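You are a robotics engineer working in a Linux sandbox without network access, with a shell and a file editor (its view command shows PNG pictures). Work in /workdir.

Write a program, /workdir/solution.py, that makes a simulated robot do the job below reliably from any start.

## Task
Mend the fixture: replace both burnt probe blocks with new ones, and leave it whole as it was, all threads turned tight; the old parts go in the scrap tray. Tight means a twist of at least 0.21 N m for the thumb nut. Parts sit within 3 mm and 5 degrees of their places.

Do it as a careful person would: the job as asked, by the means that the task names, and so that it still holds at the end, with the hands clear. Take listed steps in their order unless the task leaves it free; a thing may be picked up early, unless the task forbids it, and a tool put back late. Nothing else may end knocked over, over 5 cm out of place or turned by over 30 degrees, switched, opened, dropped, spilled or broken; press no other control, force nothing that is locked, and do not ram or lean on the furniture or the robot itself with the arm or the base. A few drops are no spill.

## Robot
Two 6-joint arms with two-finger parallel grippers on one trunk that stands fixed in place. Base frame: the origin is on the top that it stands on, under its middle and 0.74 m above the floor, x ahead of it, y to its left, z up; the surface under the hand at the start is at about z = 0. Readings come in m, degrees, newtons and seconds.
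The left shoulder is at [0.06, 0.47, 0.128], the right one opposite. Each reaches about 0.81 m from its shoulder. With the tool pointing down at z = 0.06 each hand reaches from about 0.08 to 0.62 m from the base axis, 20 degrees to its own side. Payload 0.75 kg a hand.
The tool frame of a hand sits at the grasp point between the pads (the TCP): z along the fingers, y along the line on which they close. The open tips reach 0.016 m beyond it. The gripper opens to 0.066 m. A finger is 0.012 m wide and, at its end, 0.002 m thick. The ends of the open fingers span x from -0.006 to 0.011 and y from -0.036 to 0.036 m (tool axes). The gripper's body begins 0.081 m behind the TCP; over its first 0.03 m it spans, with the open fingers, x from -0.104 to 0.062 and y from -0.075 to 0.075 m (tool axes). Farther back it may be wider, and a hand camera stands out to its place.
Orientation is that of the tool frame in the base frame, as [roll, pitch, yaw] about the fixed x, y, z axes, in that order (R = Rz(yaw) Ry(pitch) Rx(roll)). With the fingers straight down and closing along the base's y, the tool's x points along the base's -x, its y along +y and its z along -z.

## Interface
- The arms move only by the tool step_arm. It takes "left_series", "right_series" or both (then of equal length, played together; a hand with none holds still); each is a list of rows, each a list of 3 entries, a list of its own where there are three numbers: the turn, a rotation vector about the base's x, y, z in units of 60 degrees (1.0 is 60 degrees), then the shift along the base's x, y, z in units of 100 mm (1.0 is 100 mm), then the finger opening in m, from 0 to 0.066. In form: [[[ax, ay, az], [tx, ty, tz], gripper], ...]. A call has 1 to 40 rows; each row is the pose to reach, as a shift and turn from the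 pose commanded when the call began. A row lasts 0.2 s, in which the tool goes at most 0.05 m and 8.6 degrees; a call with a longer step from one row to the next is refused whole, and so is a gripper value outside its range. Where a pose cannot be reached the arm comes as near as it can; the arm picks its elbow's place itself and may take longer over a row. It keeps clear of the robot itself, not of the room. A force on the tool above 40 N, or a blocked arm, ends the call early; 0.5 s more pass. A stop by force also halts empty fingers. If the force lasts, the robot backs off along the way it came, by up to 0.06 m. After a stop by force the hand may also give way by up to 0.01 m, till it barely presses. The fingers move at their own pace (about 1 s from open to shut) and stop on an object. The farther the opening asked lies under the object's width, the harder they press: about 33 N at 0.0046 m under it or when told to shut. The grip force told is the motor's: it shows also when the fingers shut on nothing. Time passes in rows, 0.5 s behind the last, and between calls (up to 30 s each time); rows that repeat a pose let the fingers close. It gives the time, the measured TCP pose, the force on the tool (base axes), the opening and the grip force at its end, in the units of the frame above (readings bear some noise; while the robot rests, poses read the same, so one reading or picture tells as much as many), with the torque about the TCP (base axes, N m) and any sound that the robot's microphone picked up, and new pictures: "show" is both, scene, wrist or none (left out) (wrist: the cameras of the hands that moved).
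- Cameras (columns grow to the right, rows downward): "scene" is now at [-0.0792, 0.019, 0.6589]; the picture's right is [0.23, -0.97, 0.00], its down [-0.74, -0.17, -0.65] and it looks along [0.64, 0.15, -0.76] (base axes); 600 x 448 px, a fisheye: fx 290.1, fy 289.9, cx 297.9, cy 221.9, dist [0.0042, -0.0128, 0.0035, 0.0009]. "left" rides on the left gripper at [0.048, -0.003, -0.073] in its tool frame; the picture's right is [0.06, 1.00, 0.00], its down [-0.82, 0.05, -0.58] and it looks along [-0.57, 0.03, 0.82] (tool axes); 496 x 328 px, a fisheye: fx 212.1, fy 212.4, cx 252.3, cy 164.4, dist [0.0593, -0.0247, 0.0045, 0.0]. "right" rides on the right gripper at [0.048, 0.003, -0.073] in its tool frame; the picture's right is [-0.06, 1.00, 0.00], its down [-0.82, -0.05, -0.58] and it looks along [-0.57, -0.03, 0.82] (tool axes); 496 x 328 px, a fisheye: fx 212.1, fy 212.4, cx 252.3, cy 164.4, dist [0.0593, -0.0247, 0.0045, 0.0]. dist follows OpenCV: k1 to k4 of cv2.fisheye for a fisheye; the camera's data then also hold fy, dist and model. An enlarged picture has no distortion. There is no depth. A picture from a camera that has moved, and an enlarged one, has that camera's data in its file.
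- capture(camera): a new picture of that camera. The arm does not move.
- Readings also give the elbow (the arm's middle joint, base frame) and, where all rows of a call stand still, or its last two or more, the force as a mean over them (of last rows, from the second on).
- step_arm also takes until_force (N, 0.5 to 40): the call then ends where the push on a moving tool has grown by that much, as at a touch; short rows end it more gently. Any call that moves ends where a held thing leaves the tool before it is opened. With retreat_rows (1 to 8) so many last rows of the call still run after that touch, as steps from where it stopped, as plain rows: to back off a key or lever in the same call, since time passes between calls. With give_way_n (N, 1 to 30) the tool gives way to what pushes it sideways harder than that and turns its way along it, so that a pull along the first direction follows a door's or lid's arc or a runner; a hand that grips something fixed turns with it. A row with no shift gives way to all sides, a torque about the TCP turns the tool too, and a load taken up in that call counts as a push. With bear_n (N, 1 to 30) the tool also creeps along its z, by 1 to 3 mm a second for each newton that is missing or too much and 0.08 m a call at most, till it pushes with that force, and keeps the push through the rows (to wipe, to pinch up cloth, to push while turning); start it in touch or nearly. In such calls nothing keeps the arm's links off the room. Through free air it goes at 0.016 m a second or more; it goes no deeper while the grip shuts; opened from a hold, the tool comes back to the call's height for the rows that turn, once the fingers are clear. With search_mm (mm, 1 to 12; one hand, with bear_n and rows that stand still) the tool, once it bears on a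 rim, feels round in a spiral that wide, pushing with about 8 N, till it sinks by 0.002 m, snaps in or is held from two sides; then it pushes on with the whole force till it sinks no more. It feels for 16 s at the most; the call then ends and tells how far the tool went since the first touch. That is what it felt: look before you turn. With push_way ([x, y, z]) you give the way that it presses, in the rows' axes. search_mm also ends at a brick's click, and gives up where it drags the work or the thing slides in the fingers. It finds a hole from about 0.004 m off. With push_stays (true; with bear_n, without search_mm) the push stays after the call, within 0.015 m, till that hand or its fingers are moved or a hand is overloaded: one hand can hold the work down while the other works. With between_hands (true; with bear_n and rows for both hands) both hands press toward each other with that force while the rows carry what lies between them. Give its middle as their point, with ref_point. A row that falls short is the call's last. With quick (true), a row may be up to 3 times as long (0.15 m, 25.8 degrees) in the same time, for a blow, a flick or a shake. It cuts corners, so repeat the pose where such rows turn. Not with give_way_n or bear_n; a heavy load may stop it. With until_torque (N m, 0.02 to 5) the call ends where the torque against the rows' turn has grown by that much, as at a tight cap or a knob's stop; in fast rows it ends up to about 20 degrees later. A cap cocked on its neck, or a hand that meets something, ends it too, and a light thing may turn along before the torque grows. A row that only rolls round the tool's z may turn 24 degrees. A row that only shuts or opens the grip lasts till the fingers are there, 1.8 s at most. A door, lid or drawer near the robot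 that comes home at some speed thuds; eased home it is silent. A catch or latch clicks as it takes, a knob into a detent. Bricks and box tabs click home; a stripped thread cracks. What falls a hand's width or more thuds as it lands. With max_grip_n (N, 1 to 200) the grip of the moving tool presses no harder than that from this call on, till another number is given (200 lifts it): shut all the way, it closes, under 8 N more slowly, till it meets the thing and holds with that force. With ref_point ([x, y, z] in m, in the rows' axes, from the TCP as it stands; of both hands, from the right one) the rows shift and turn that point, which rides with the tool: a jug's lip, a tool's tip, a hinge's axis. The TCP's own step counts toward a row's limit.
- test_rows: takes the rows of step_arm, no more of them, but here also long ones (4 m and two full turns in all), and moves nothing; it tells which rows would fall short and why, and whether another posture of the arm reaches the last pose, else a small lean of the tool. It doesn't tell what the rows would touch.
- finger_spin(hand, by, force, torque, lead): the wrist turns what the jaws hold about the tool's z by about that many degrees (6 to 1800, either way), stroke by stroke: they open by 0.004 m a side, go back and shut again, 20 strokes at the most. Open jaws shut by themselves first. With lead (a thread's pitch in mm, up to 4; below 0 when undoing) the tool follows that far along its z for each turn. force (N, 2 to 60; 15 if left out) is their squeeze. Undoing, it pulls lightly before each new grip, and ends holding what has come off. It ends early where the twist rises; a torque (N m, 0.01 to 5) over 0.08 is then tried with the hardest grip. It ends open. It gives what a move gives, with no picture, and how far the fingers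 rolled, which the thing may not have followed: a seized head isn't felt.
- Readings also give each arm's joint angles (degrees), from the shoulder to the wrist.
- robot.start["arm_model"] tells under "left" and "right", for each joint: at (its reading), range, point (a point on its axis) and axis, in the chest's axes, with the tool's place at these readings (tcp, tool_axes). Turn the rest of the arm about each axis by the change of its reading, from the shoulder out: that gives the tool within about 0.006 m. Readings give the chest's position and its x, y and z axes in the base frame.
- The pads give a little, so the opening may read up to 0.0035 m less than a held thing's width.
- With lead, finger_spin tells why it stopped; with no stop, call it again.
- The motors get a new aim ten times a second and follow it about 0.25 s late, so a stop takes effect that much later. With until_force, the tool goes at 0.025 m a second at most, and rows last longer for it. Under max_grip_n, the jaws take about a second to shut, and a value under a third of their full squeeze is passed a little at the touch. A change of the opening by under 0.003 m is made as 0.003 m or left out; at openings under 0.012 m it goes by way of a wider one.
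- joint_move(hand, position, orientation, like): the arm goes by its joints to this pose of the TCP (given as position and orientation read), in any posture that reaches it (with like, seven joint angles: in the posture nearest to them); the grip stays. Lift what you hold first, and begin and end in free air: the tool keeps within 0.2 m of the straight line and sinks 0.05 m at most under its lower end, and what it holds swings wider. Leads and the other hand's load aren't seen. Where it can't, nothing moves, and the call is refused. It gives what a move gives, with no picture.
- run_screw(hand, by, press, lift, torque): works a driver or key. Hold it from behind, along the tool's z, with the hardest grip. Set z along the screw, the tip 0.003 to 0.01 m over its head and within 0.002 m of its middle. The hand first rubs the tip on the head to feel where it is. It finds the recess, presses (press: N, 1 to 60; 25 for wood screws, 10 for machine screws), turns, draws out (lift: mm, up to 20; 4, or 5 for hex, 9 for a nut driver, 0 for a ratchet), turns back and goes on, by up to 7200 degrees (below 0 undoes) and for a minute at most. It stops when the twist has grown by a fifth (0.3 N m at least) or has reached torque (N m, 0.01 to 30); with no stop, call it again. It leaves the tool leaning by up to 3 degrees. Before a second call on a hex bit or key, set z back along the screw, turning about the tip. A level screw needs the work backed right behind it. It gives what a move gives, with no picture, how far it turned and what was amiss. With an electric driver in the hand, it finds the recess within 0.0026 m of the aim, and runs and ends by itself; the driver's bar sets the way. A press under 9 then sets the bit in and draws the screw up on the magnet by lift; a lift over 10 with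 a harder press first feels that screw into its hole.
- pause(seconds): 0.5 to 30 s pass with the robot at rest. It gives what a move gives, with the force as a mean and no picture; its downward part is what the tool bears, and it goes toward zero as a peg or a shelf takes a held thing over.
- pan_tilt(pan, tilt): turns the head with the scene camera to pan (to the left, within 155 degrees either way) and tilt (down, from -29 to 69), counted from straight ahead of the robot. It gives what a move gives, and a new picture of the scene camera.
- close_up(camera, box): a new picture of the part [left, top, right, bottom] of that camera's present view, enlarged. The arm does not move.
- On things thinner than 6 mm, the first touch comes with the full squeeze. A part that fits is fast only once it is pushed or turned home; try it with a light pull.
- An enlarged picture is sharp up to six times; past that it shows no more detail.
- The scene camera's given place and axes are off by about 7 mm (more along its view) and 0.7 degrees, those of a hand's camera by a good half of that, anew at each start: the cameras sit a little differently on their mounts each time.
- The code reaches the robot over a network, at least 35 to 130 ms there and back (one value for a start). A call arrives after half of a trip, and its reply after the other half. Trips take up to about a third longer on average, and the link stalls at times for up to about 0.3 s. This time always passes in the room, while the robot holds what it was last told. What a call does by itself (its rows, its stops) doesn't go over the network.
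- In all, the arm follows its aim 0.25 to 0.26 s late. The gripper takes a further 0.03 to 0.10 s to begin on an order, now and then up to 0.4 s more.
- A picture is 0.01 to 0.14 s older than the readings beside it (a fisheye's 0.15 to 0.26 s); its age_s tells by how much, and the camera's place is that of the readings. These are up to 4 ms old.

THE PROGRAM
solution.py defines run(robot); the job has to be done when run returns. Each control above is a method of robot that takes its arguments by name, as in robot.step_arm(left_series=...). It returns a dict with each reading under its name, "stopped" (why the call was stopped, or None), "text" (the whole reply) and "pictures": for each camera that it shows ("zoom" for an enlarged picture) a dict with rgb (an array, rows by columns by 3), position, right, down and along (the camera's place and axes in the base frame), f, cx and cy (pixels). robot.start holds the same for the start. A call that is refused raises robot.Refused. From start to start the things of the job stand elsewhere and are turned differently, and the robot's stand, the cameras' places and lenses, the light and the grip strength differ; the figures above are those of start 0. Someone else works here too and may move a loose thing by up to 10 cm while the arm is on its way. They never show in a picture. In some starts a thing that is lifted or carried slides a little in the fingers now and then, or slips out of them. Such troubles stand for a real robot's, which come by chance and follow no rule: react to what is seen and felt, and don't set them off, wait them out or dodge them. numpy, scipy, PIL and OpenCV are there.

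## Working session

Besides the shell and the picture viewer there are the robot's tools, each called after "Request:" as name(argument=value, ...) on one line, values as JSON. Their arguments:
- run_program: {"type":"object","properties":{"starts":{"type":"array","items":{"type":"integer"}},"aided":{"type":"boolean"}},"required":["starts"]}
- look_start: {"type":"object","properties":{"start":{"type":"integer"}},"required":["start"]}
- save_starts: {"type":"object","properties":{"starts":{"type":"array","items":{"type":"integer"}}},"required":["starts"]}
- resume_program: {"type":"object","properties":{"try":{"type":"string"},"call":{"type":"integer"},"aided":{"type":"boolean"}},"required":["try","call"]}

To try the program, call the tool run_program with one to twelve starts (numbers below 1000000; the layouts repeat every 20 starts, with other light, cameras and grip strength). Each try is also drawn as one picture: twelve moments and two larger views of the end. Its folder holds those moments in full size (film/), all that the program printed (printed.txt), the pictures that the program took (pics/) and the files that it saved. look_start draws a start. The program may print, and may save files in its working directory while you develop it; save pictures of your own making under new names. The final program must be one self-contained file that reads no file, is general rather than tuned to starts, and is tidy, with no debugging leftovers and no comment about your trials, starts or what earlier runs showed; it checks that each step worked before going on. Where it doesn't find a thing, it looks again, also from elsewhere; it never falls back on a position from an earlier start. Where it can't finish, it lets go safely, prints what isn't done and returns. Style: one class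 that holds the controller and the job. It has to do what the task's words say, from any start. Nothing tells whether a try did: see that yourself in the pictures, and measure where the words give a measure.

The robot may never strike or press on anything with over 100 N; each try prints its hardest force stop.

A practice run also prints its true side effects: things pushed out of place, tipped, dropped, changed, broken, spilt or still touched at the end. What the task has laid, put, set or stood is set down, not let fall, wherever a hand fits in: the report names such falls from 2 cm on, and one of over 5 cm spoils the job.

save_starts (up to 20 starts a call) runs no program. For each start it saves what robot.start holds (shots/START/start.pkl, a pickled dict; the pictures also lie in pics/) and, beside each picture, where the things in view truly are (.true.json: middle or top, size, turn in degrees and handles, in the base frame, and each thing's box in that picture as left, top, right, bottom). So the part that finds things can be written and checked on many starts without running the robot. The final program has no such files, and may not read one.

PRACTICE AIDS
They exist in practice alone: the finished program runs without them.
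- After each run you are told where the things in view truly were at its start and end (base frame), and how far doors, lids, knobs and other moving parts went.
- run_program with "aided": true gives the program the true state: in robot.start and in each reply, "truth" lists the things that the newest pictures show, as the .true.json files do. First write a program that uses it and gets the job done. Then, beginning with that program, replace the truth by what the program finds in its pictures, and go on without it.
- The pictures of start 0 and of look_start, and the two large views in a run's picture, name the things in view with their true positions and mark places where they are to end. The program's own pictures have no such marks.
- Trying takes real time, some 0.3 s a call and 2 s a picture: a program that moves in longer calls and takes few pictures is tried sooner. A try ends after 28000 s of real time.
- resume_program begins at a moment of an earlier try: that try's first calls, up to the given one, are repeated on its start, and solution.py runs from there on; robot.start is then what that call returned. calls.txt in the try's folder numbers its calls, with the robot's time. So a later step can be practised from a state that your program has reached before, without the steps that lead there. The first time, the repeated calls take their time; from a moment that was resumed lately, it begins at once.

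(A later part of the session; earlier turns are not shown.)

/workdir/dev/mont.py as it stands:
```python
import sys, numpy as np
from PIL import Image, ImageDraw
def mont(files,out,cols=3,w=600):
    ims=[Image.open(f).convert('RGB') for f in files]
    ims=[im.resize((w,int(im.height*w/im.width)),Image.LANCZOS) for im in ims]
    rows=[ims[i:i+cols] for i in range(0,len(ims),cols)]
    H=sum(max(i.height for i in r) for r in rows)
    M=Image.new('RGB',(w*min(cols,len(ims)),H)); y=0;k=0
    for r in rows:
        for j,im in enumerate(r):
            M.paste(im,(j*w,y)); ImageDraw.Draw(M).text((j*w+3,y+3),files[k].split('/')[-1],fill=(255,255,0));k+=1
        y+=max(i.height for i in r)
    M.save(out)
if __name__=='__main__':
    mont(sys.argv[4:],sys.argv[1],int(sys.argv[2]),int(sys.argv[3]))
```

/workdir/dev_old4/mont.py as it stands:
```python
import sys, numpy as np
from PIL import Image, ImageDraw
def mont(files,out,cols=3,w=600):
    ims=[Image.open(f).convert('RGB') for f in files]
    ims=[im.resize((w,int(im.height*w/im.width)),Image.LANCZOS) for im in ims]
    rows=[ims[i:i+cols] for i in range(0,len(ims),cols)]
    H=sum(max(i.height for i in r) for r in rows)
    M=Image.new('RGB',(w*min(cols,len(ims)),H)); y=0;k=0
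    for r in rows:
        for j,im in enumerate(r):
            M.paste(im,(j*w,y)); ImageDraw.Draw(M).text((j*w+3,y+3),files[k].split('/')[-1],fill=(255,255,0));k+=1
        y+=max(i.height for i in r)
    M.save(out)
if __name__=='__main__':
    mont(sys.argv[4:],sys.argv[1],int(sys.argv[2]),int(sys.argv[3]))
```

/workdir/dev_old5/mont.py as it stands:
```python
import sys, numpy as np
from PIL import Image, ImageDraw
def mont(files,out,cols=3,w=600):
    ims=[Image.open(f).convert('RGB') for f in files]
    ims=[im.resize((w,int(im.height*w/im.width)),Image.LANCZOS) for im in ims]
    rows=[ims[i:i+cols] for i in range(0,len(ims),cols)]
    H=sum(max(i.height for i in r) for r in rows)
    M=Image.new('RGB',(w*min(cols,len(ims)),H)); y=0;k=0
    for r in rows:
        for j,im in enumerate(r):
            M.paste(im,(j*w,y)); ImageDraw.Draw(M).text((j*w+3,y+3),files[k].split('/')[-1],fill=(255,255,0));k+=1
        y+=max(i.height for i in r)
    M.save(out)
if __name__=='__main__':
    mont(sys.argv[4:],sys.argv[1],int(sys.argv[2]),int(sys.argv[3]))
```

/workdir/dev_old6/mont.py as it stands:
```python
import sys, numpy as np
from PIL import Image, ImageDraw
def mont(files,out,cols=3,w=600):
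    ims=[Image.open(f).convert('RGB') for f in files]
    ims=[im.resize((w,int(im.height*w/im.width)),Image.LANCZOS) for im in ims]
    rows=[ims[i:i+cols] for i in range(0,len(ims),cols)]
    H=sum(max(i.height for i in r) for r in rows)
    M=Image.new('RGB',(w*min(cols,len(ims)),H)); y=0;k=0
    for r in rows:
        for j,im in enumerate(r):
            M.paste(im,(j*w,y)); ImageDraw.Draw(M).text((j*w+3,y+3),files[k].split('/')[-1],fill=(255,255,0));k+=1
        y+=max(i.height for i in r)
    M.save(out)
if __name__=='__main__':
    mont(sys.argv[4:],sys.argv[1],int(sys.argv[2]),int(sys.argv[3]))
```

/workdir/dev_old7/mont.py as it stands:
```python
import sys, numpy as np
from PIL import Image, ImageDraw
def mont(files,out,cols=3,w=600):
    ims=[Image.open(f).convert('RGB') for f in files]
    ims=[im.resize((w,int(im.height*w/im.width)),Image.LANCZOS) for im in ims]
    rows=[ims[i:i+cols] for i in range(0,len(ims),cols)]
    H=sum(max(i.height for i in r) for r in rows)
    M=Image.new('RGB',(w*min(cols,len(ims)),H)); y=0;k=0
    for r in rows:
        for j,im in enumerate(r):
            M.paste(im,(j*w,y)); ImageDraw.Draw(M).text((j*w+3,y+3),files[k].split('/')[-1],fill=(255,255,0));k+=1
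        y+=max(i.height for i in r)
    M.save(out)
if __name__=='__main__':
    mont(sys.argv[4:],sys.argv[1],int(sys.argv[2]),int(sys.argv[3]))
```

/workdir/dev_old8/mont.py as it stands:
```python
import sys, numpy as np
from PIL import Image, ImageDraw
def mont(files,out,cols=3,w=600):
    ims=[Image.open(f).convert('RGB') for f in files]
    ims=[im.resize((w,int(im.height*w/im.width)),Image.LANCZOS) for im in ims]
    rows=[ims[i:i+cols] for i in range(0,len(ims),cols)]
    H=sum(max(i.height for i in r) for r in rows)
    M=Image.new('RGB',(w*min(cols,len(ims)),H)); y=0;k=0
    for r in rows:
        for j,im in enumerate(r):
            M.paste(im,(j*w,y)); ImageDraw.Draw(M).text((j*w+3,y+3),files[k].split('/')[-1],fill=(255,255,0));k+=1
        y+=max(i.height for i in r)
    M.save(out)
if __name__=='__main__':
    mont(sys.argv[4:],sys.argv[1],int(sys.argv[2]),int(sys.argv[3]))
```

Request:
run_program(starts=[111,112,113,114,115,116,117,118,119,120,121,122])

```text
start 111: the program ran to its end; ended at 1363 s after 561 calls; force stops 0; side effects: none; picture: runs/057_start111/film.png
truly, at the start (base frame, m): probe block middle [0.156, -0.232, 0.023], turned -61.0 degrees; probe block middle [0.225, 0.0, 0.049], turned -90.0 degrees; probe block middle [0.185, -0.284, 0.023], turned -61.0 degrees; guide plate middle [0.225, 0.0, 0.053], turned -90.0 degrees; nest plate middle [0.225, 0.0, 0.063], turned -90.0 degrees; thumb nut middle [0.225, 0.07, 0.075], turned -90.0 degrees; thumb nut middle [0.225, -0.07, 0.075], turned -90.0 degrees; burnt probe block middle [0.225, 0.034, 0.049], turned -90.0 degrees; burnt probe block middle [0.225, -0.034, 0.049], turned -90.0 degrees; scrap tray inside top [0.305, 0.27, 0.004], turned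 -90.0 degrees; leaflet middle [0.498, -0.006, 0.133], turned -91.0 degrees; scrap tray middle [0.305, 0.27, 0.013], turned -90.0 degrees; block tray middle [0.171, -0.258, 0.008], turned -61.0 degrees
truly, at the end (base frame, m): probe block middle [0.225, 0.034, 0.049], turned -90.0 degrees; probe block middle [0.225, 0.0, 0.049], turned -90.0 degrees; probe block middle [0.225, -0.034, 0.049], turned -90.0 degrees; guide plate middle [0.225, -0.001, 0.053], turned -90.0 degrees; nest plate middle [0.224, -0.001, 0.063], turned -90.0 degrees; thumb nut middle [0.225, 0.07, 0.075], turned -145.0 degrees; thumb nut middle [0.225, -0.07, 0.075], turned 170.0 degrees; burnt probe block middle [0.303, 0.246, 0.023], turned -89.0 degrees; burnt probe block middle [0.304, 0.305, 0.023], turned -89.0 degrees; scrap tray inside top [0.305, 0.27, 0.004], turned -90.0 degrees; scrap tray middle [0.305, 0.27, 0.013], turned -90.0 degrees; block tray middle [0.171, -0.258, 0.008], turned -61.0 degrees
The fixture is mended.

start 112: the program ran to its end; ended at 1408 s after 612 calls; force stops 0; side effects: none; picture: runs/057_start112/film.png
truly, at the start (base frame, m): probe block middle [0.334, -0.257, 0.023], turned -128.0 degrees; probe block middle [0.275, -0.05, 0.049], turned -90.0 degrees; probe block middle [0.297, -0.305, 0.023], turned -128.0 degrees; guide plate middle [0.275, -0.05, 0.053], turned -90.0 degrees; nest plate middle [0.275, -0.05, 0.063], turned -90.0 degrees; thumb nut middle [0.275, 0.02, 0.075], turned -90.0 degrees; thumb nut middle [0.275, -0.12, 0.075], turned -90.0 degrees; burnt probe block middle [0.275, -0.016, 0.049], turned -90.0 degrees; burnt probe block middle [0.275, -0.084, 0.049], turned -90.0 degrees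; scrap tray inside top [0.355, 0.22, 0.004], turned -90.0 degrees; block tray middle [0.316, -0.281, 0.008], turned -128.0 degrees; leaflet middle [0.577, -0.111, 0.133], turned -101.0 degrees; scrap tray middle [0.355, 0.22, 0.013], turned -90.0 degrees
truly, at the end (base frame, m): probe block middle [0.275, -0.016, 0.049], turned -90.0 degrees; probe block middle [0.275, -0.05, 0.049], turned -90.0 degrees; probe block middle [0.275, -0.084, 0.049], turned -90.0 degrees; guide plate middle [0.275, -0.05, 0.053], turned -90.0 degrees; nest plate middle [0.275, -0.05, 0.063], turned -90.0 degrees; thumb nut middle [0.275, 0.02, 0.075], turned -77.0 degrees; thumb nut middle [0.275, -0.12, 0.075], turned -148.0 degrees; burnt probe block middle [0.358, 0.198, 0.023], turned -89.0 degrees; burnt probe block middle [0.357, 0.258, 0.023], turned -89.0 degrees; scrap tray inside top [0.355, 0.22, 0.004], turned -90.0 degrees; block tray middle [0.316, -0.281, 0.008], turned -128.0 degrees; scrap tray middle [0.355, 0.22, 0.013], turned -90.0 degrees
The fixture is mended.

start 113: the program ran to its end; ended at 1271 s after 543 calls; force stops 0; side effects: none; picture: runs/057_start113/film.png
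truly, at the start (base frame, m): probe block middle [0.148, -0.209, 0.023], turned -117.0 degrees; probe block middle [0.175, 0.05, 0.049], turned -90.0 degrees; probe block middle [0.121, -0.262, 0.023], turned -117.0 degrees; guide plate middle [0.175, 0.05, 0.053], turned -90.0 degrees; nest plate middle [0.175, 0.05, 0.063], turned -90.0 degrees; thumb nut middle [0.175, 0.12, 0.075], turned -90.0 degrees; thumb nut middle [0.175, -0.02, 0.075], turned -90.0 degrees; burnt probe block middle [0.175, 0.084, 0.049], turned -90.0 degrees; burnt probe block middle [0.175, 0.016, 0.049], turned -90.0 degrees; scrap tray inside top [0.255, 0.32, 0.004], turned -90.0 degrees; leaflet middle [0.492, 0.138, 0.133], turned -92.0 degrees; scrap tray middle [0.255, 0.32, 0.013], turned -90.0 degrees; block tray middle [0.134, -0.235, 0.008], turned -117.0 degrees
truly, at the end (base frame, m): probe block middle [0.175, 0.084, 0.049], turned -90.0 degrees; probe block middle [0.175, 0.05, 0.049], turned -90.0 degrees; probe block middle [0.175, 0.016, 0.049], turned -90.0 degrees; guide plate middle [0.175, 0.05, 0.053], turned -90.0 degrees; nest plate middle [0.175, 0.05, 0.063], turned -90.0 degrees; thumb nut middle [0.175, 0.12, 0.075], turned -122.0 degrees; thumb nut middle [0.175, -0.02, 0.075], turned -142.0 degrees; burnt probe block middle [0.255, 0.292, 0.023], turned -90.0 degrees; burnt probe block middle [0.254, 0.351, 0.023], turned -89.0 degrees; scrap tray inside top [0.255, 0.32, 0.004], turned -90.0 degrees; scrap tray middle [0.255, 0.32, 0.013], turned -90.0 degrees; block tray middle [0.134, -0.235, 0.008], turned -117.0 degrees; leaflet middle [0.492, 0.138, 0.133], turned -92.0 degrees
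The fixture is mended.

start 114: the program ran to its end; ended at 1561 s after 677 calls; force stops 0; side effects: none; picture: runs/057_start114/film.png
truly, at the start (base frame, m): probe block middle [0.315, -0.281, 0.023], turned -70.0 degrees; probe block middle [0.325, -0.1, 0.049], turned -90.0 degrees; probe block middle [0.335, -0.338, 0.023], turned -70.0 degrees; guide plate middle [0.325, -0.1, 0.053], turned -90.0 degrees; nest plate middle [0.325, -0.1, 0.063], turned -90.0 degrees; thumb nut middle [0.325, -0.03, 0.075], turned -90.0 degrees; thumb nut middle [0.325, -0.17, 0.075], turned -90.0 degrees; burnt probe block middle [0.325, -0.066, 0.049], turned -90.0 degrees; burnt probe block middle [0.325, -0.134, 0.049], turned -90.0 degrees; scrap tray inside top [0.405, 0.17, 0.004], turned -90.0 degrees; block tray middle [0.325, -0.31, 0.008], turned -70.0 degrees; leaflet middle [0.594, -0.088, 0.133], turned -95.0 degrees; scrap tray middle [0.405, 0.17, 0.013], turned -90.0 degrees
truly, at the end (base frame, m): probe block middle [0.325, -0.066, 0.049], turned -90.0 degrees; probe block middle [0.325, -0.1, 0.049], turned -90.0 degrees; probe block middle [0.325, -0.134, 0.049], turned -90.0 degrees; guide plate middle [0.325, -0.1, 0.053], turned -90.0 degrees; nest plate middle [0.325, -0.1, 0.063], turned -90.0 degrees; thumb nut middle [0.325, -0.03, 0.075], turned -146.0 degrees; thumb nut middle [0.325, -0.17, 0.075], turned -148.0 degrees; burnt probe block middle [0.401, 0.143, 0.023], turned -90.0 degrees; burnt probe block middle [0.403, 0.203, 0.023], turned -90.0 degrees; scrap tray inside top [0.405, 0.17, 0.004], turned -90.0 degrees; block tray middle [0.325, -0.31, 0.008], turned -70.0 degrees; scrap tray middle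 [0.405, 0.17, 0.013], turned -90.0 degrees
Trouble: the nut left the fingers.
Trouble: the burnt block isn't where it was.
The fixture is mended.

start 115: the program ran to its end; ended at 1603 s after 699 calls; force stops 0; side effects: none; picture: runs/057_start115/film.png
truly, at the start (base frame, m): probe block middle [0.222, -0.336, 0.023], turned -85.0 degrees; probe block middle [0.275, -0.05, 0.049], turned -90.0 degrees; probe block middle [0.227, -0.396, 0.023], turned -85.0 degrees; guide plate middle [0.275, -0.05, 0.053], turned -90.0 degrees; nest plate middle [0.275, -0.05, 0.063], turned -90.0 degrees; thumb nut middle [0.275, 0.02, 0.075], turned -90.0 degrees; thumb nut middle [0.275, -0.12, 0.075], turned -90.0 degrees; burnt probe block middle [0.275, -0.016, 0.049], turned -90.0 degrees; burnt probe block middle [0.275, -0.084, 0.049], turned -90.0 degrees; scrap tray inside top [0.355, 0.22, 0.004], turned -90.0 degrees; block tray middle [0.224, -0.366, 0.008], turned -85.0 degrees; scrap tray middle [0.355, 0.22, 0.013], turned -90.0 degrees
truly, at the end (base frame, m): probe block middle [0.275, -0.016, 0.049], turned -90.0 degrees; probe block middle [0.275, -0.05, 0.049], turned -90.0 degrees; probe block middle [0.275, -0.084, 0.049], turned -90.0 degrees; guide plate middle [0.275, -0.05, 0.053], turned -90.0 degrees; nest plate middle [0.275, -0.05, 0.063], turned -90.0 degrees; thumb nut middle [0.275, 0.02, 0.075], turned 171.0 degrees; thumb nut middle [0.275, -0.12, 0.075], turned -167.0 degrees; burnt probe block middle [0.355, 0.195, 0.023], turned -89.0 degrees; burnt probe block middle [0.356, 0.254, 0.023], turned -89.0 degrees; scrap tray inside top [0.355, 0.22, 0.004], turned -90.0 degrees; block tray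 middle [0.224, -0.366, 0.008], turned -85.0 degrees; scrap tray middle [0.355, 0.22, 0.013], turned -90.0 degrees
Trouble: the guide plate isn't where it was.
Trouble: the guide plate isn't where it was.
Trouble: the guide plate isn't where it was.
Trouble: the guide plate isn't where it was.
Trouble: the guide plate isn't where it was.
Trouble: the guide plate isn't where it was.
The fixture is mended.

start 116: the program ran to its end; ended at 586 s after 290 calls; force stops 0; side effects: none; picture: runs/057_start116/film.png
truly, at the start (base frame, m): probe block middle [0.303, -0.217, 0.023], turned -60.0 degrees; probe block middle [0.325, 0.0, 0.049], turned -90.0 degrees; probe block middle [0.333, -0.269, 0.023], turned -60.0 degrees; guide plate middle [0.325, 0.0, 0.053], turned -90.0 degrees; nest plate middle [0.325, 0.0, 0.063], turned -90.0 degrees; thumb nut middle [0.325, 0.07, 0.075], turned -90.0 degrees; thumb nut middle [0.325, -0.07, 0.075], turned -90.0 degrees; burnt probe block middle [0.325, 0.034, 0.049], turned -90.0 degrees; burnt probe block middle [0.325, -0.034, 0.049], turned -90.0 degrees; scrap tray inside top [0.405, 0.27, 0.004], turned -90.0 degrees; block tray middle [0.318, -0.243, 0.008], turned -60.0 degrees; scrap tray middle [0.405, 0.27, 0.013], turned -90.0 degrees; leaflet middle [0.648, 0.053, 0.133], turned -92.0 degrees
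truly, at the end (base frame, m): probe block middle [0.303, -0.217, 0.023], turned -60.0 degrees; probe block middle [0.325, 0.0, 0.049], turned -90.0 degrees; probe block middle [0.333, -0.269, 0.023], turned -60.0 degrees; guide plate middle [0.325, 0.0, 0.053], turned -90.0 degrees; nest plate middle [0.325, 0.0, 0.063], turned -90.0 degrees; thumb nut middle [0.175, 0.099, 0.014], turned 0.0 degrees; thumb nut middle [0.2, -0.098, 0.008], turned -138.0 degrees; burnt probe block middle [0.325, 0.034, 0.049], turned -90.0 degrees; burnt probe block middle [0.325, -0.034, 0.049], turned -90.0 degrees; scrap tray inside top [0.405, 0.27, 0.004], turned -90.0 degrees; scrap tray middle [0.405, 0.27, 0.013], turned -90.0 degrees; block tray middle [0.318, -0.243, 0.008], turned -60.0 degrees
Trouble: the nut left the fingers.
Trouble: the nut isn't where it was.
Trouble: the nut isn't where it was.
Trouble: the nut isn't where it was.
Trouble: the nut isn't where it was.
Trouble: the nut isn't where it was.
Trouble: the nut isn't where it was.
Trouble: the nut isn't where it was.
Giving up: a step failed 8 times. Not done: take the nuts and plates off; put the burnt blocks in the scrap tray; fit the new blocks; put the plates back; screw the nuts down tight.

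start 117: the program ran to its end; ended at 1381 s after 586 calls; force stops 0; side effects: none; picture: runs/057_start117/film.png
truly, at the start (base frame, m): probe block middle [0.194, -0.25, 0.023], turned -117.0 degrees; probe block middle [0.225, 0.0, 0.049], turned -90.0 degrees; probe block middle [0.167, -0.303, 0.023], turned -117.0 degrees; guide plate middle [0.225, 0.0, 0.053], turned -90.0 degrees; nest plate middle [0.225, 0.0, 0.063], turned -90.0 degrees; thumb nut middle [0.225, 0.07, 0.075], turned -90.0 degrees; thumb nut middle [0.225, -0.07, 0.075], turned -90.0 degrees; burnt probe block middle [0.225, 0.034, 0.049], turned -90.0 degrees; burnt probe block middle [0.225, -0.034, 0.049], turned -90.0 degrees; scrap tray inside top [0.305, 0.27, 0.004], turned -90.0 degrees; leaflet middle [0.515, 0.081, 0.133], turned -92.0 degrees; block tray middle [0.18, -0.277, 0.008], turned -117.0 degrees; scrap tray middle [0.305, 0.27, 0.013], turned -90.0 degrees
truly, at the end (base frame, m): probe block middle [0.225, -0.034, 0.049], turned -90.0 degrees; probe block middle [0.225, 0.0, 0.049], turned -90.0 degrees; probe block middle [0.225, 0.034, 0.049], turned -90.0 degrees; guide plate middle [0.225, 0.001, 0.053], turned -90.0 degrees; nest plate middle [0.224, 0.001, 0.063], turned -90.0 degrees; thumb nut middle [0.225, 0.07, 0.075], turned 171.0 degrees; thumb nut middle [0.225, -0.07, 0.075], turned -147.0 degrees; burnt probe block middle [0.304, 0.242, 0.023], turned -89.0 degrees; burnt probe block middle [0.306, 0.301, 0.023], turned -90.0 degrees; scrap tray inside top [0.305, 0.27, 0.004], turned -90.0 degrees; scrap tray middle [0.305, 0.27, 0.013], turned -90.0 degrees; block tray middle [0.18, -0.277, 0.008], turned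 -117.0 degrees
The fixture is mended.

start 118: the program ran to its end; ended at 1551 s after 611 calls; force stops 0; side effects: none; picture: runs/057_start118/film.png
truly, at the start (base frame, m): probe block middle [0.266, -0.344, 0.023], turned -78.0 degrees; probe block middle [0.325, -0.1, 0.049], turned -90.0 degrees; probe block middle [0.279, -0.403, 0.023], turned -78.0 degrees; guide plate middle [0.325, -0.1, 0.053], turned -90.0 degrees; nest plate middle [0.325, -0.1, 0.063], turned -90.0 degrees; thumb nut middle [0.325, -0.03, 0.075], turned -90.0 degrees; thumb nut middle [0.325, -0.17, 0.075], turned -90.0 degrees; burnt probe block middle [0.325, -0.066, 0.049], turned -90.0 degrees; burnt probe block middle [0.325, -0.134, 0.049], turned -90.0 degrees; scrap tray inside top [0.405, 0.17, 0.004], turned -90.0 degrees; block tray middle [0.273, -0.374, 0.008], turned -78.0 degrees; scrap tray middle [0.405, 0.17, 0.013], turned -90.0 degrees
truly, at the end (base frame, m): probe block middle [0.325, -0.066, 0.049], turned -90.0 degrees; probe block middle [0.325, -0.1, 0.049], turned -90.0 degrees; probe block middle [0.325, -0.134, 0.049], turned -90.0 degrees; guide plate middle [0.325, -0.1, 0.053], turned -90.0 degrees; nest plate middle [0.325, -0.1, 0.063], turned -90.0 degrees; thumb nut middle [0.325, -0.03, 0.075], turned -147.0 degrees; thumb nut middle [0.325, -0.17, 0.075], turned 155.0 degrees; burnt probe block middle [0.403, 0.142, 0.023], turned -89.0 degrees; burnt probe block middle [0.404, 0.202, 0.023], turned -89.0 degrees; scrap tray inside top [0.405, 0.17, 0.004], turned -90.0 degrees; block tray middle [0.273, -0.374, 0.008], turned -78.0 degrees; scrap tray middle [0.405, 0.17, 0.013], turned -90.0 degrees
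The fixture is mended.

start 119: the program ran to its end; ended at 1469 s after 625 calls; force stops 0; side effects: none; picture: runs/057_start119/film.png
truly, at the start (base frame, m): probe block middle [0.252, -0.356, 0.023], turned -68.0 degrees; probe block middle [0.275, -0.1, 0.049], turned -90.0 degrees; probe block middle [0.274, -0.411, 0.023], turned -68.0 degrees; guide plate middle [0.275, -0.1, 0.053], turned -90.0 degrees; nest plate middle [0.275, -0.1, 0.063], turned -90.0 degrees; thumb nut middle [0.275, -0.03, 0.075], turned -90.0 degrees; thumb nut middle [0.275, -0.17, 0.075], turned -90.0 degrees; burnt probe block middle [0.275, -0.066, 0.049], turned -90.0 degrees; burnt probe block middle [0.275, -0.134, 0.049], turned -90.0 degrees; scrap tray inside top [0.355, 0.17, 0.004], turned -90.0 degrees; block tray middle [0.263, -0.384, 0.008], turned -68.0 degrees; scrap tray middle [0.355, 0.17, 0.013], turned -90.0 degrees; leaflet middle [0.529, -0.163, 0.133], turned -88.0 degrees
truly, at the end (base frame, m): probe block middle [0.275, -0.066, 0.049], turned -90.0 degrees; probe block middle [0.275, -0.1, 0.049], turned -90.0 degrees; probe block middle [0.275, -0.134, 0.049], turned -90.0 degrees; guide plate middle [0.275, -0.1, 0.053], turned -90.0 degrees; nest plate middle [0.275, -0.1, 0.063], turned -90.0 degrees; thumb nut middle [0.275, -0.03, 0.075], turned 143.0 degrees; thumb nut middle [0.275, -0.17, 0.075], turned 172.0 degrees; burnt probe block middle [0.355, 0.145, 0.023], turned -89.0 degrees; burnt probe block middle [0.354, 0.203, 0.023], turned -89.0 degrees; scrap tray inside top [0.355, 0.17, 0.004], turned -90.0 degrees; block tray middle [0.263, -0.384, 0.008], turned -68.0 degrees; scrap tray middle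 [0.355, 0.17, 0.013], turned -90.0 degrees; leaflet middle [0.529, -0.163, 0.133], turned -88.0 degrees
Trouble: the block isn't where it was.
The fixture is mended.

start 120: the program ran to its end; ended at 1532 s after 645 calls; force stops 0; side effects: none; picture: runs/057_start120/film.png
truly, at the start (base frame, m): probe block middle [0.242, -0.368, 0.023], turned -62.0 degrees; probe block middle [0.175, -0.1, 0.049], turned -90.0 degrees; probe block middle [0.271, -0.42, 0.023], turned -62.0 degrees; guide plate middle [0.175, -0.1, 0.053], turned -90.0 degrees; nest plate middle [0.175, -0.1, 0.063], turned -90.0 degrees; thumb nut middle [0.175, -0.03, 0.075], turned -90.0 degrees; thumb nut middle [0.175, -0.17, 0.075], turned -90.0 degrees; burnt probe block middle [0.175, -0.066, 0.049], turned -90.0 degrees; burnt probe block middle [0.175, -0.134, 0.049], turned -90.0 degrees; scrap tray inside top [0.255, 0.17, 0.004], turned -90.0 degrees; block tray middle [0.257, -0.394, 0.008], turned -62.0 degrees; scrap tray middle [0.255, 0.17, 0.013], turned -90.0 degrees
truly, at the end (base frame, m): probe block middle [0.175, -0.066, 0.049], turned -90.0 degrees; probe block middle [0.175, -0.1, 0.049], turned -90.0 degrees; probe block middle [0.175, -0.134, 0.049], turned -90.0 degrees; guide plate middle [0.175, -0.101, 0.053], turned -90.0 degrees; nest plate middle [0.174, -0.101, 0.063], turned -90.0 degrees; thumb nut middle [0.175, -0.03, 0.075], turned 152.0 degrees; thumb nut middle [0.175, -0.17, 0.075], turned 170.0 degrees; burnt probe block middle [0.254, 0.145, 0.023], turned -89.0 degrees; burnt probe block middle [0.254, 0.203, 0.023], turned -89.0 degrees; scrap tray inside top [0.255, 0.17, 0.004], turned -90.0 degrees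; block tray middle [0.257, -0.394, 0.008], turned -62.0 degrees; scrap tray middle [0.255, 0.17, 0.013], turned -90.0 degrees
Trouble: the nut left the fingers.
Trouble: stopped in row 1 (right hand): the held thing left the tool; the commanded pose is now the measured one.
Trouble: stopped in row 7 (right hand): the held thing left the tool; the commanded pose is now the measured one.
The fixture is mended.

start 121: the program ran to its end; ended at 1396 s after 579 calls; force stops 0; side effects: none; picture: runs/057_start121/film.png
truly, at the start (base frame, m): probe block middle [0.339, -0.281, 0.023], turned -108.0 degrees; probe block middle [0.275, -0.05, 0.049], turned -90.0 degrees; probe block middle [0.32, -0.338, 0.023], turned -108.0 degrees; guide plate middle [0.275, -0.05, 0.053], turned -90.0 degrees; nest plate middle [0.275, -0.05, 0.063], turned -90.0 degrees; thumb nut middle [0.275, 0.02, 0.075], turned -90.0 degrees; thumb nut middle [0.275, -0.12, 0.075], turned -90.0 degrees; burnt probe block middle [0.275, -0.016, 0.049], turned -90.0 degrees; burnt probe block middle [0.275, -0.084, 0.049], turned -90.0 degrees; scrap tray inside top [0.355, 0.22, 0.004], turned -90.0 degrees; block tray middle [0.33, -0.309, 0.008], turned -108.0 degrees; scrap tray middle [0.355, 0.22, 0.013], turned -90.0 degrees; leaflet middle [0.606, -0.04, 0.133], turned -90.0 degrees
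truly, at the end (base frame, m): probe block middle [0.275, -0.084, 0.049], turned -90.0 degrees; probe block middle [0.275, -0.05, 0.049], turned -90.0 degrees; probe block middle [0.275, -0.016, 0.049], turned -90.0 degrees; guide plate middle [0.275, -0.05, 0.053], turned -90.0 degrees; nest plate middle [0.274, -0.05, 0.063], turned -90.0 degrees; thumb nut middle [0.275, 0.02, 0.075], turned -126.0 degrees; thumb nut middle [0.275, -0.12, 0.075], turned -149.0 degrees; burnt probe block middle [0.355, 0.197, 0.023], turned -88.0 degrees; burnt probe block middle [0.353, 0.258, 0.023], turned -88.0 degrees; scrap tray inside top [0.355, 0.22, 0.004], turned -90.0 degrees; block tray middle [0.33, -0.309, 0.008], turned -108.0 degrees; scrap tray middle [0.355, 0.22, 0.013], turned -90.0 degrees
The fixture is mended.

start 122: the program ran to its end; ended at 1508 s after 645 calls; force stops 0; side effects: none; picture: runs/057_start122/film.png
truly, at the start (base frame, m): probe block middle [0.301, -0.314, 0.023], turned -97.0 degrees; probe block middle [0.325, -0.1, 0.049], turned -90.0 degrees; probe block middle [0.294, -0.374, 0.023], turned -97.0 degrees; guide plate middle [0.325, -0.1, 0.053], turned -90.0 degrees; nest plate middle [0.325, -0.1, 0.063], turned -90.0 degrees; thumb nut middle [0.325, -0.03, 0.075], turned -90.0 degrees; thumb nut middle [0.325, -0.17, 0.075], turned -90.0 degrees; burnt probe block middle [0.325, -0.066, 0.049], turned -90.0 degrees; burnt probe block middle [0.325, -0.134, 0.049], turned -90.0 degrees; scrap tray inside top [0.405, 0.17, 0.004], turned -90.0 degrees; block tray middle [0.298, -0.344, 0.008], turned -97.0 degrees; leaflet middle [0.592, -0.185, 0.133], turned -89.0 degrees; scrap tray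 middle [0.405, 0.17, 0.013], turned -90.0 degrees
truly, at the end (base frame, m): probe block middle [0.325, -0.066, 0.049], turned -90.0 degrees; probe block middle [0.325, -0.1, 0.049], turned -90.0 degrees; probe block middle [0.325, -0.134, 0.049], turned -90.0 degrees; guide plate middle [0.325, -0.101, 0.053], turned -90.0 degrees; nest plate middle [0.325, -0.101, 0.063], turned -90.0 degrees; thumb nut middle [0.325, -0.03, 0.075], turned -176.0 degrees; thumb nut middle [0.325, -0.17, 0.075], turned -116.0 degrees; burnt probe block middle [0.403, 0.143, 0.023], turned -90.0 degrees; burnt probe block middle [0.402, 0.202, 0.023], turned -90.0 degrees; scrap tray inside top [0.405, 0.17, 0.004], turned -90.0 degrees; block tray middle [0.298, -0.344, 0.008], turned -97.0 degrees; scrap tray middle [0.405, 0.17, 0.013], turned -90.0 degrees; leaflet middle [0.592, -0.185, 0.133], turned -89.0 degrees
The fixture is mended.
```

```bash
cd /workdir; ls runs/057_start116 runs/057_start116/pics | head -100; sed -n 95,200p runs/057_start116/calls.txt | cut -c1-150
```

```text
runs/057_start116:
calls.txt
film
film.png
pics
printed.txt
solution.py

runs/057_start116/pics:
000_left.json
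000_left.png
000_right.json
000_right.png
000_scene.json
000_scene.png
003_zoom.json
003_zoom.png
006_zoom.json
006_zoom.png
009_zoom.json
009_zoom.png
011_zoom.json
011_zoom.png
012_scene.json
012_scene.png
013_scene.json
013_scene.png
014_zoom.json
014_zoom.png
015_scene.json
015_scene.png
017_zoom.json
017_zoom.png
020_zoom.json
020_zoom.png
022_zoom.json
022_zoom.png
027_zoom.json
027_zoom.png
030_zoom.json
030_zoom.png
032_zoom.json
032_zoom.png
036_scene.json
036_scene.png
039_zoom.json
039_zoom.png
045_zoom.json
045_zoom.png
083_zoom.json
083_zoom.png
093_zoom.json
093_zoom.png
096_scene.json
096_scene.png
099_zoom.json
099_zoom.png
103_zoom.json
103_zoom.png
144_zoom.json
144_zoom.png
148_scene.json
148_scene.png
151_zoom.json
151_zoom.png
159_zoom.json
159_zoom.png
168_zoom.json
168_zoom.png
179_zoom.json
179_zoom.png
187_zoom.json
187_zoom.png
195_zoom.json
195_zoom.png
197_scene.json
197_scene.png
200_zoom.json
200_zoom.png
207_zoom.json
207_zoom.png
216_zoom.json
216_zoom.png
219_scene.json
219_scene.png
222_zoom.json
222_zoom.png
231_zoom.json
231_zoom.png
239_zoom.json
239_zoom.png
242_scene.json
242_scene.png
245_zoom.json
245_zoom.png
253_zoom.json
253_zoom.png
262_zoom.json
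262_zoom.png
264_scene.json
95 225.5 s step_arm
96 229.4 s step_arm
97 233.7 s step_arm
98 237.6 s step_arm
99 241.6 s step_arm
100 245.5 s step_arm
101 249.5 s step_arm
102 253.7 s step_arm
103 257.6 s step_arm
104 261.6 s step_arm
105 265.7 s step_arm
106 269.9 s step_arm
107 270.6 s step_arm
108 272.4 s step_arm
109 274.1 s step_arm
110 276.3 s step_arm
111 278.8 s step_arm
112 280.4 s step_arm
113 281.3 s step_arm
114 282.3 s step_arm
115 283.7 s step_arm
116 283.7 s close_up
117 286.1 s step_arm
118 289.0 s step_arm
119 289.1 s capture
120 292.5 s step_arm
121 293.4 s step_arm
122 293.5 s close_up
123 294.1 s test_rows
124 297.0 s step_arm
125 299.6 s step_arm
126 302.1 s step_arm
127 306.3 s step_arm
128 310.4 s step_arm
129 310.5 s close_up
130 315.5 s step_arm
131 316.4 s step_arm
132 318.6 s step_arm
133 320.6 s step_arm
134 323.8 s step_arm
135 325.5 s step_arm
136 326.7 s step_arm
137 326.7 s close_up
138 331.6 s step_arm
139 335.5 s step_arm
140 338.7 s step_arm
141 341.6 s step_arm
142 342.4 s step_arm
143 343.4 s step_arm
144 345.1 s step_arm
145 347.1 s step_arm
146 349.2 s step_arm
147 349.3 s close_up
148 350.2 s test_rows
149 351.9 s step_arm
150 354.3 s step_arm
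151 355.7 s step_arm
152 359.9 s step_arm
153 363.9 s step_arm
154 364.0 s close_up
155 365.0 s step_arm
156 367.9 s step_arm
157 369.6 s step_arm
158 371.0 s step_arm
159 371.8 s step_arm
160 372.5 s step_arm
161 374.9 s step_arm
162 374.9 s close_up
163 378.5 s step_arm
164 378.5 s capture
165 382.3 s step_arm
166 383.2 s step_arm
167 383.3 s close_up
168 383.7 s test_rows
169 385.4 s step_arm
170 387.2 s step_arm
171 389.6 s step_arm
172 391.0 s step_arm
173 395.1 s step_arm
174 395.2 s close_up
175 396.2 s step_arm
176 399.1 s step_arm
177 400.9 s step_arm
178 402.2 s step_arm
179 403.0 s step_arm
180 403.7 s step_arm
181 406.1 s step_arm
182 406.3 s close_up
183 408.7 s step_arm
184 411.7 s step_arm
185 411.7 s capture
186 415.5 s step_arm
187 416.5 s step_arm
188 416.5 s close_up
189 416.9 s test_rows
190 418.6 s step_arm
191 421.0 s step_arm
192 423.5 s step_arm
193 426.1 s step_arm
194 430.5 s step_arm
195 434.4 s step_arm
196 434.5 s close_up
197 435.4 s step_arm
198 438.4 s step_arm
199 440.1 s step_arm
200 441.1 s step_arm
```

```bash
cd /workdir/runs/057_start116/pics; ls *_zoom.png | sed -n '17,40p' | tr '\n' ' '; python3 /workdir/dev/mont.py /tmp/m.png 5 380 $(ls *_zoom.png | sed -n '18,37p')
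```

```text
103_zoom.png 144_zoom.png 151_zoom.png 159_zoom.png 168_zoom.png 179_zoom.png 187_zoom.png 195_zoom.png 200_zoom.png 207_zoom.png 216_zoom.png 222_zoom.png 231_zoom.png 239_zoom.png 245_zoom.png 253_zoom.png 262_zoom.png 267_zoom.png 275_zoom.png 284_zoom.png 290_zoom.png 297_zoom.png 306_zoom.png 312_zoom.png 
```

View /tmp/m.png

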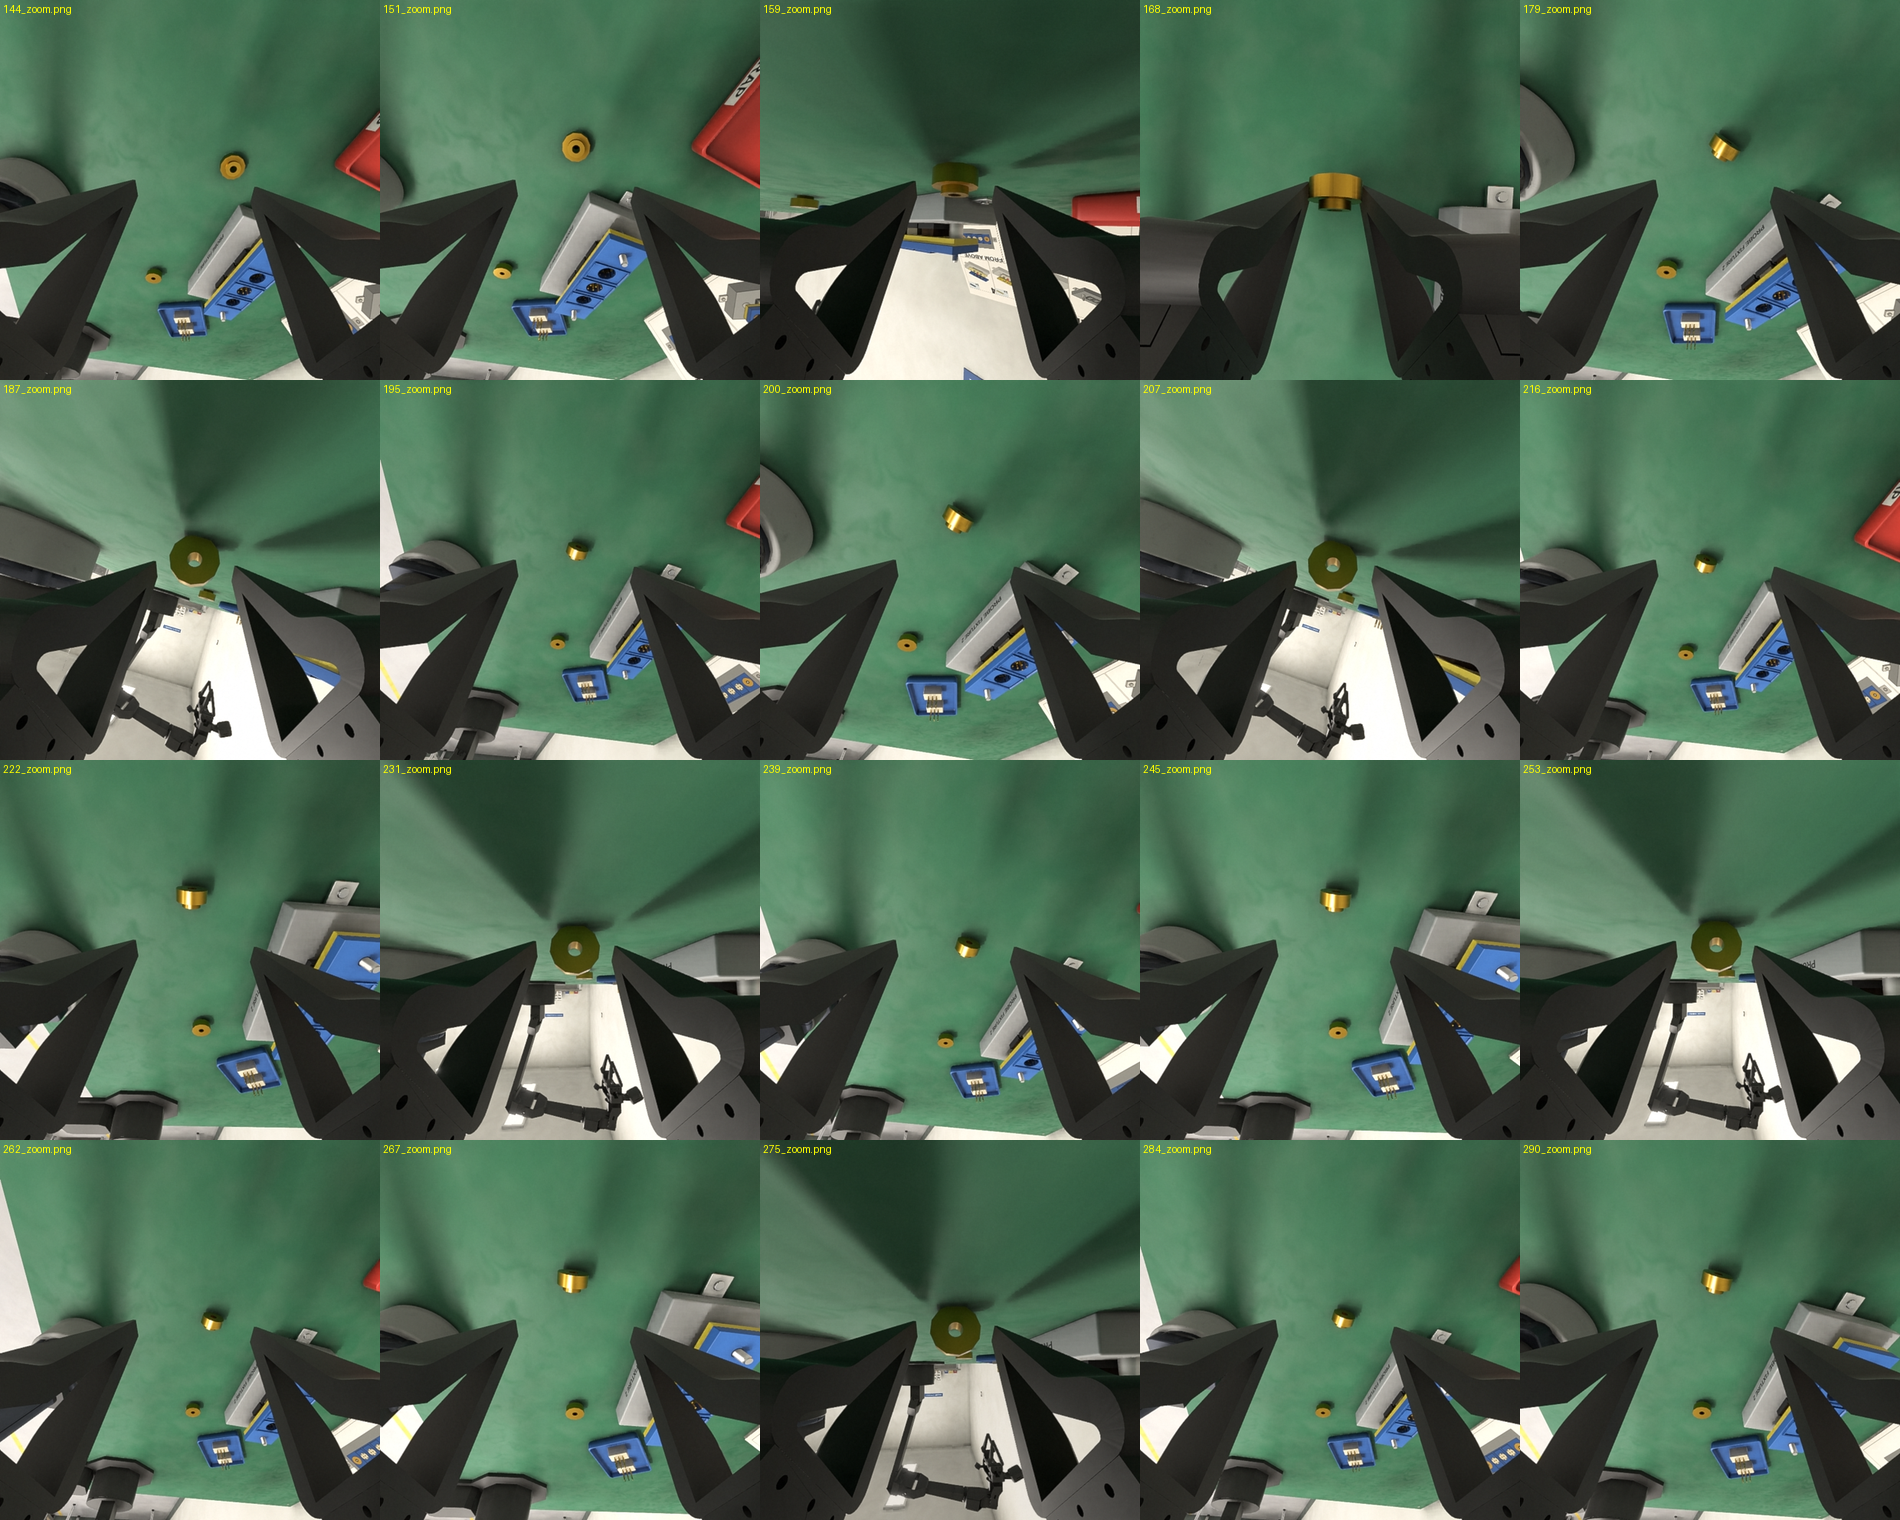

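```bash
cd /workdir/runs/057_start115/pics; ls *_zoom.png | sed -n '38,80p' | tr '\n' ' '; python3 /workdir/dev/mont.py /tmp/m.png 5 380 $(ls *_zoom.png | sed -n '52,71p')
```

```text
287_zoom.png 294_zoom.png 300_zoom.png 307_zoom.png 311_zoom.png 317_zoom.png 322_zoom.png 329_zoom.png 334_zoom.png 341_zoom.png 345_zoom.png 352_zoom.png 356_zoom.png 363_zoom.png 371_zoom.png 378_zoom.png 385_zoom.png 392_zoom.png 398_zoom.png 407_zoom.png 414_zoom.png 421_zoom.png 428_zoom.png 435_zoom.png 442_zoom.png 450_zoom.png 457_zoom.png 463_zoom.png 470_zoom.png 476_zoom.png 485_zoom.png 490_zoom.png 505_zoom.png 509_zoom.png 515_zoom.png 520_zoom.png 527_zoom.png 530_zoom.png 541_zoom.png 545_zoom.png 552_zoom.png 558_zoom.png 565_zoom.png 
```

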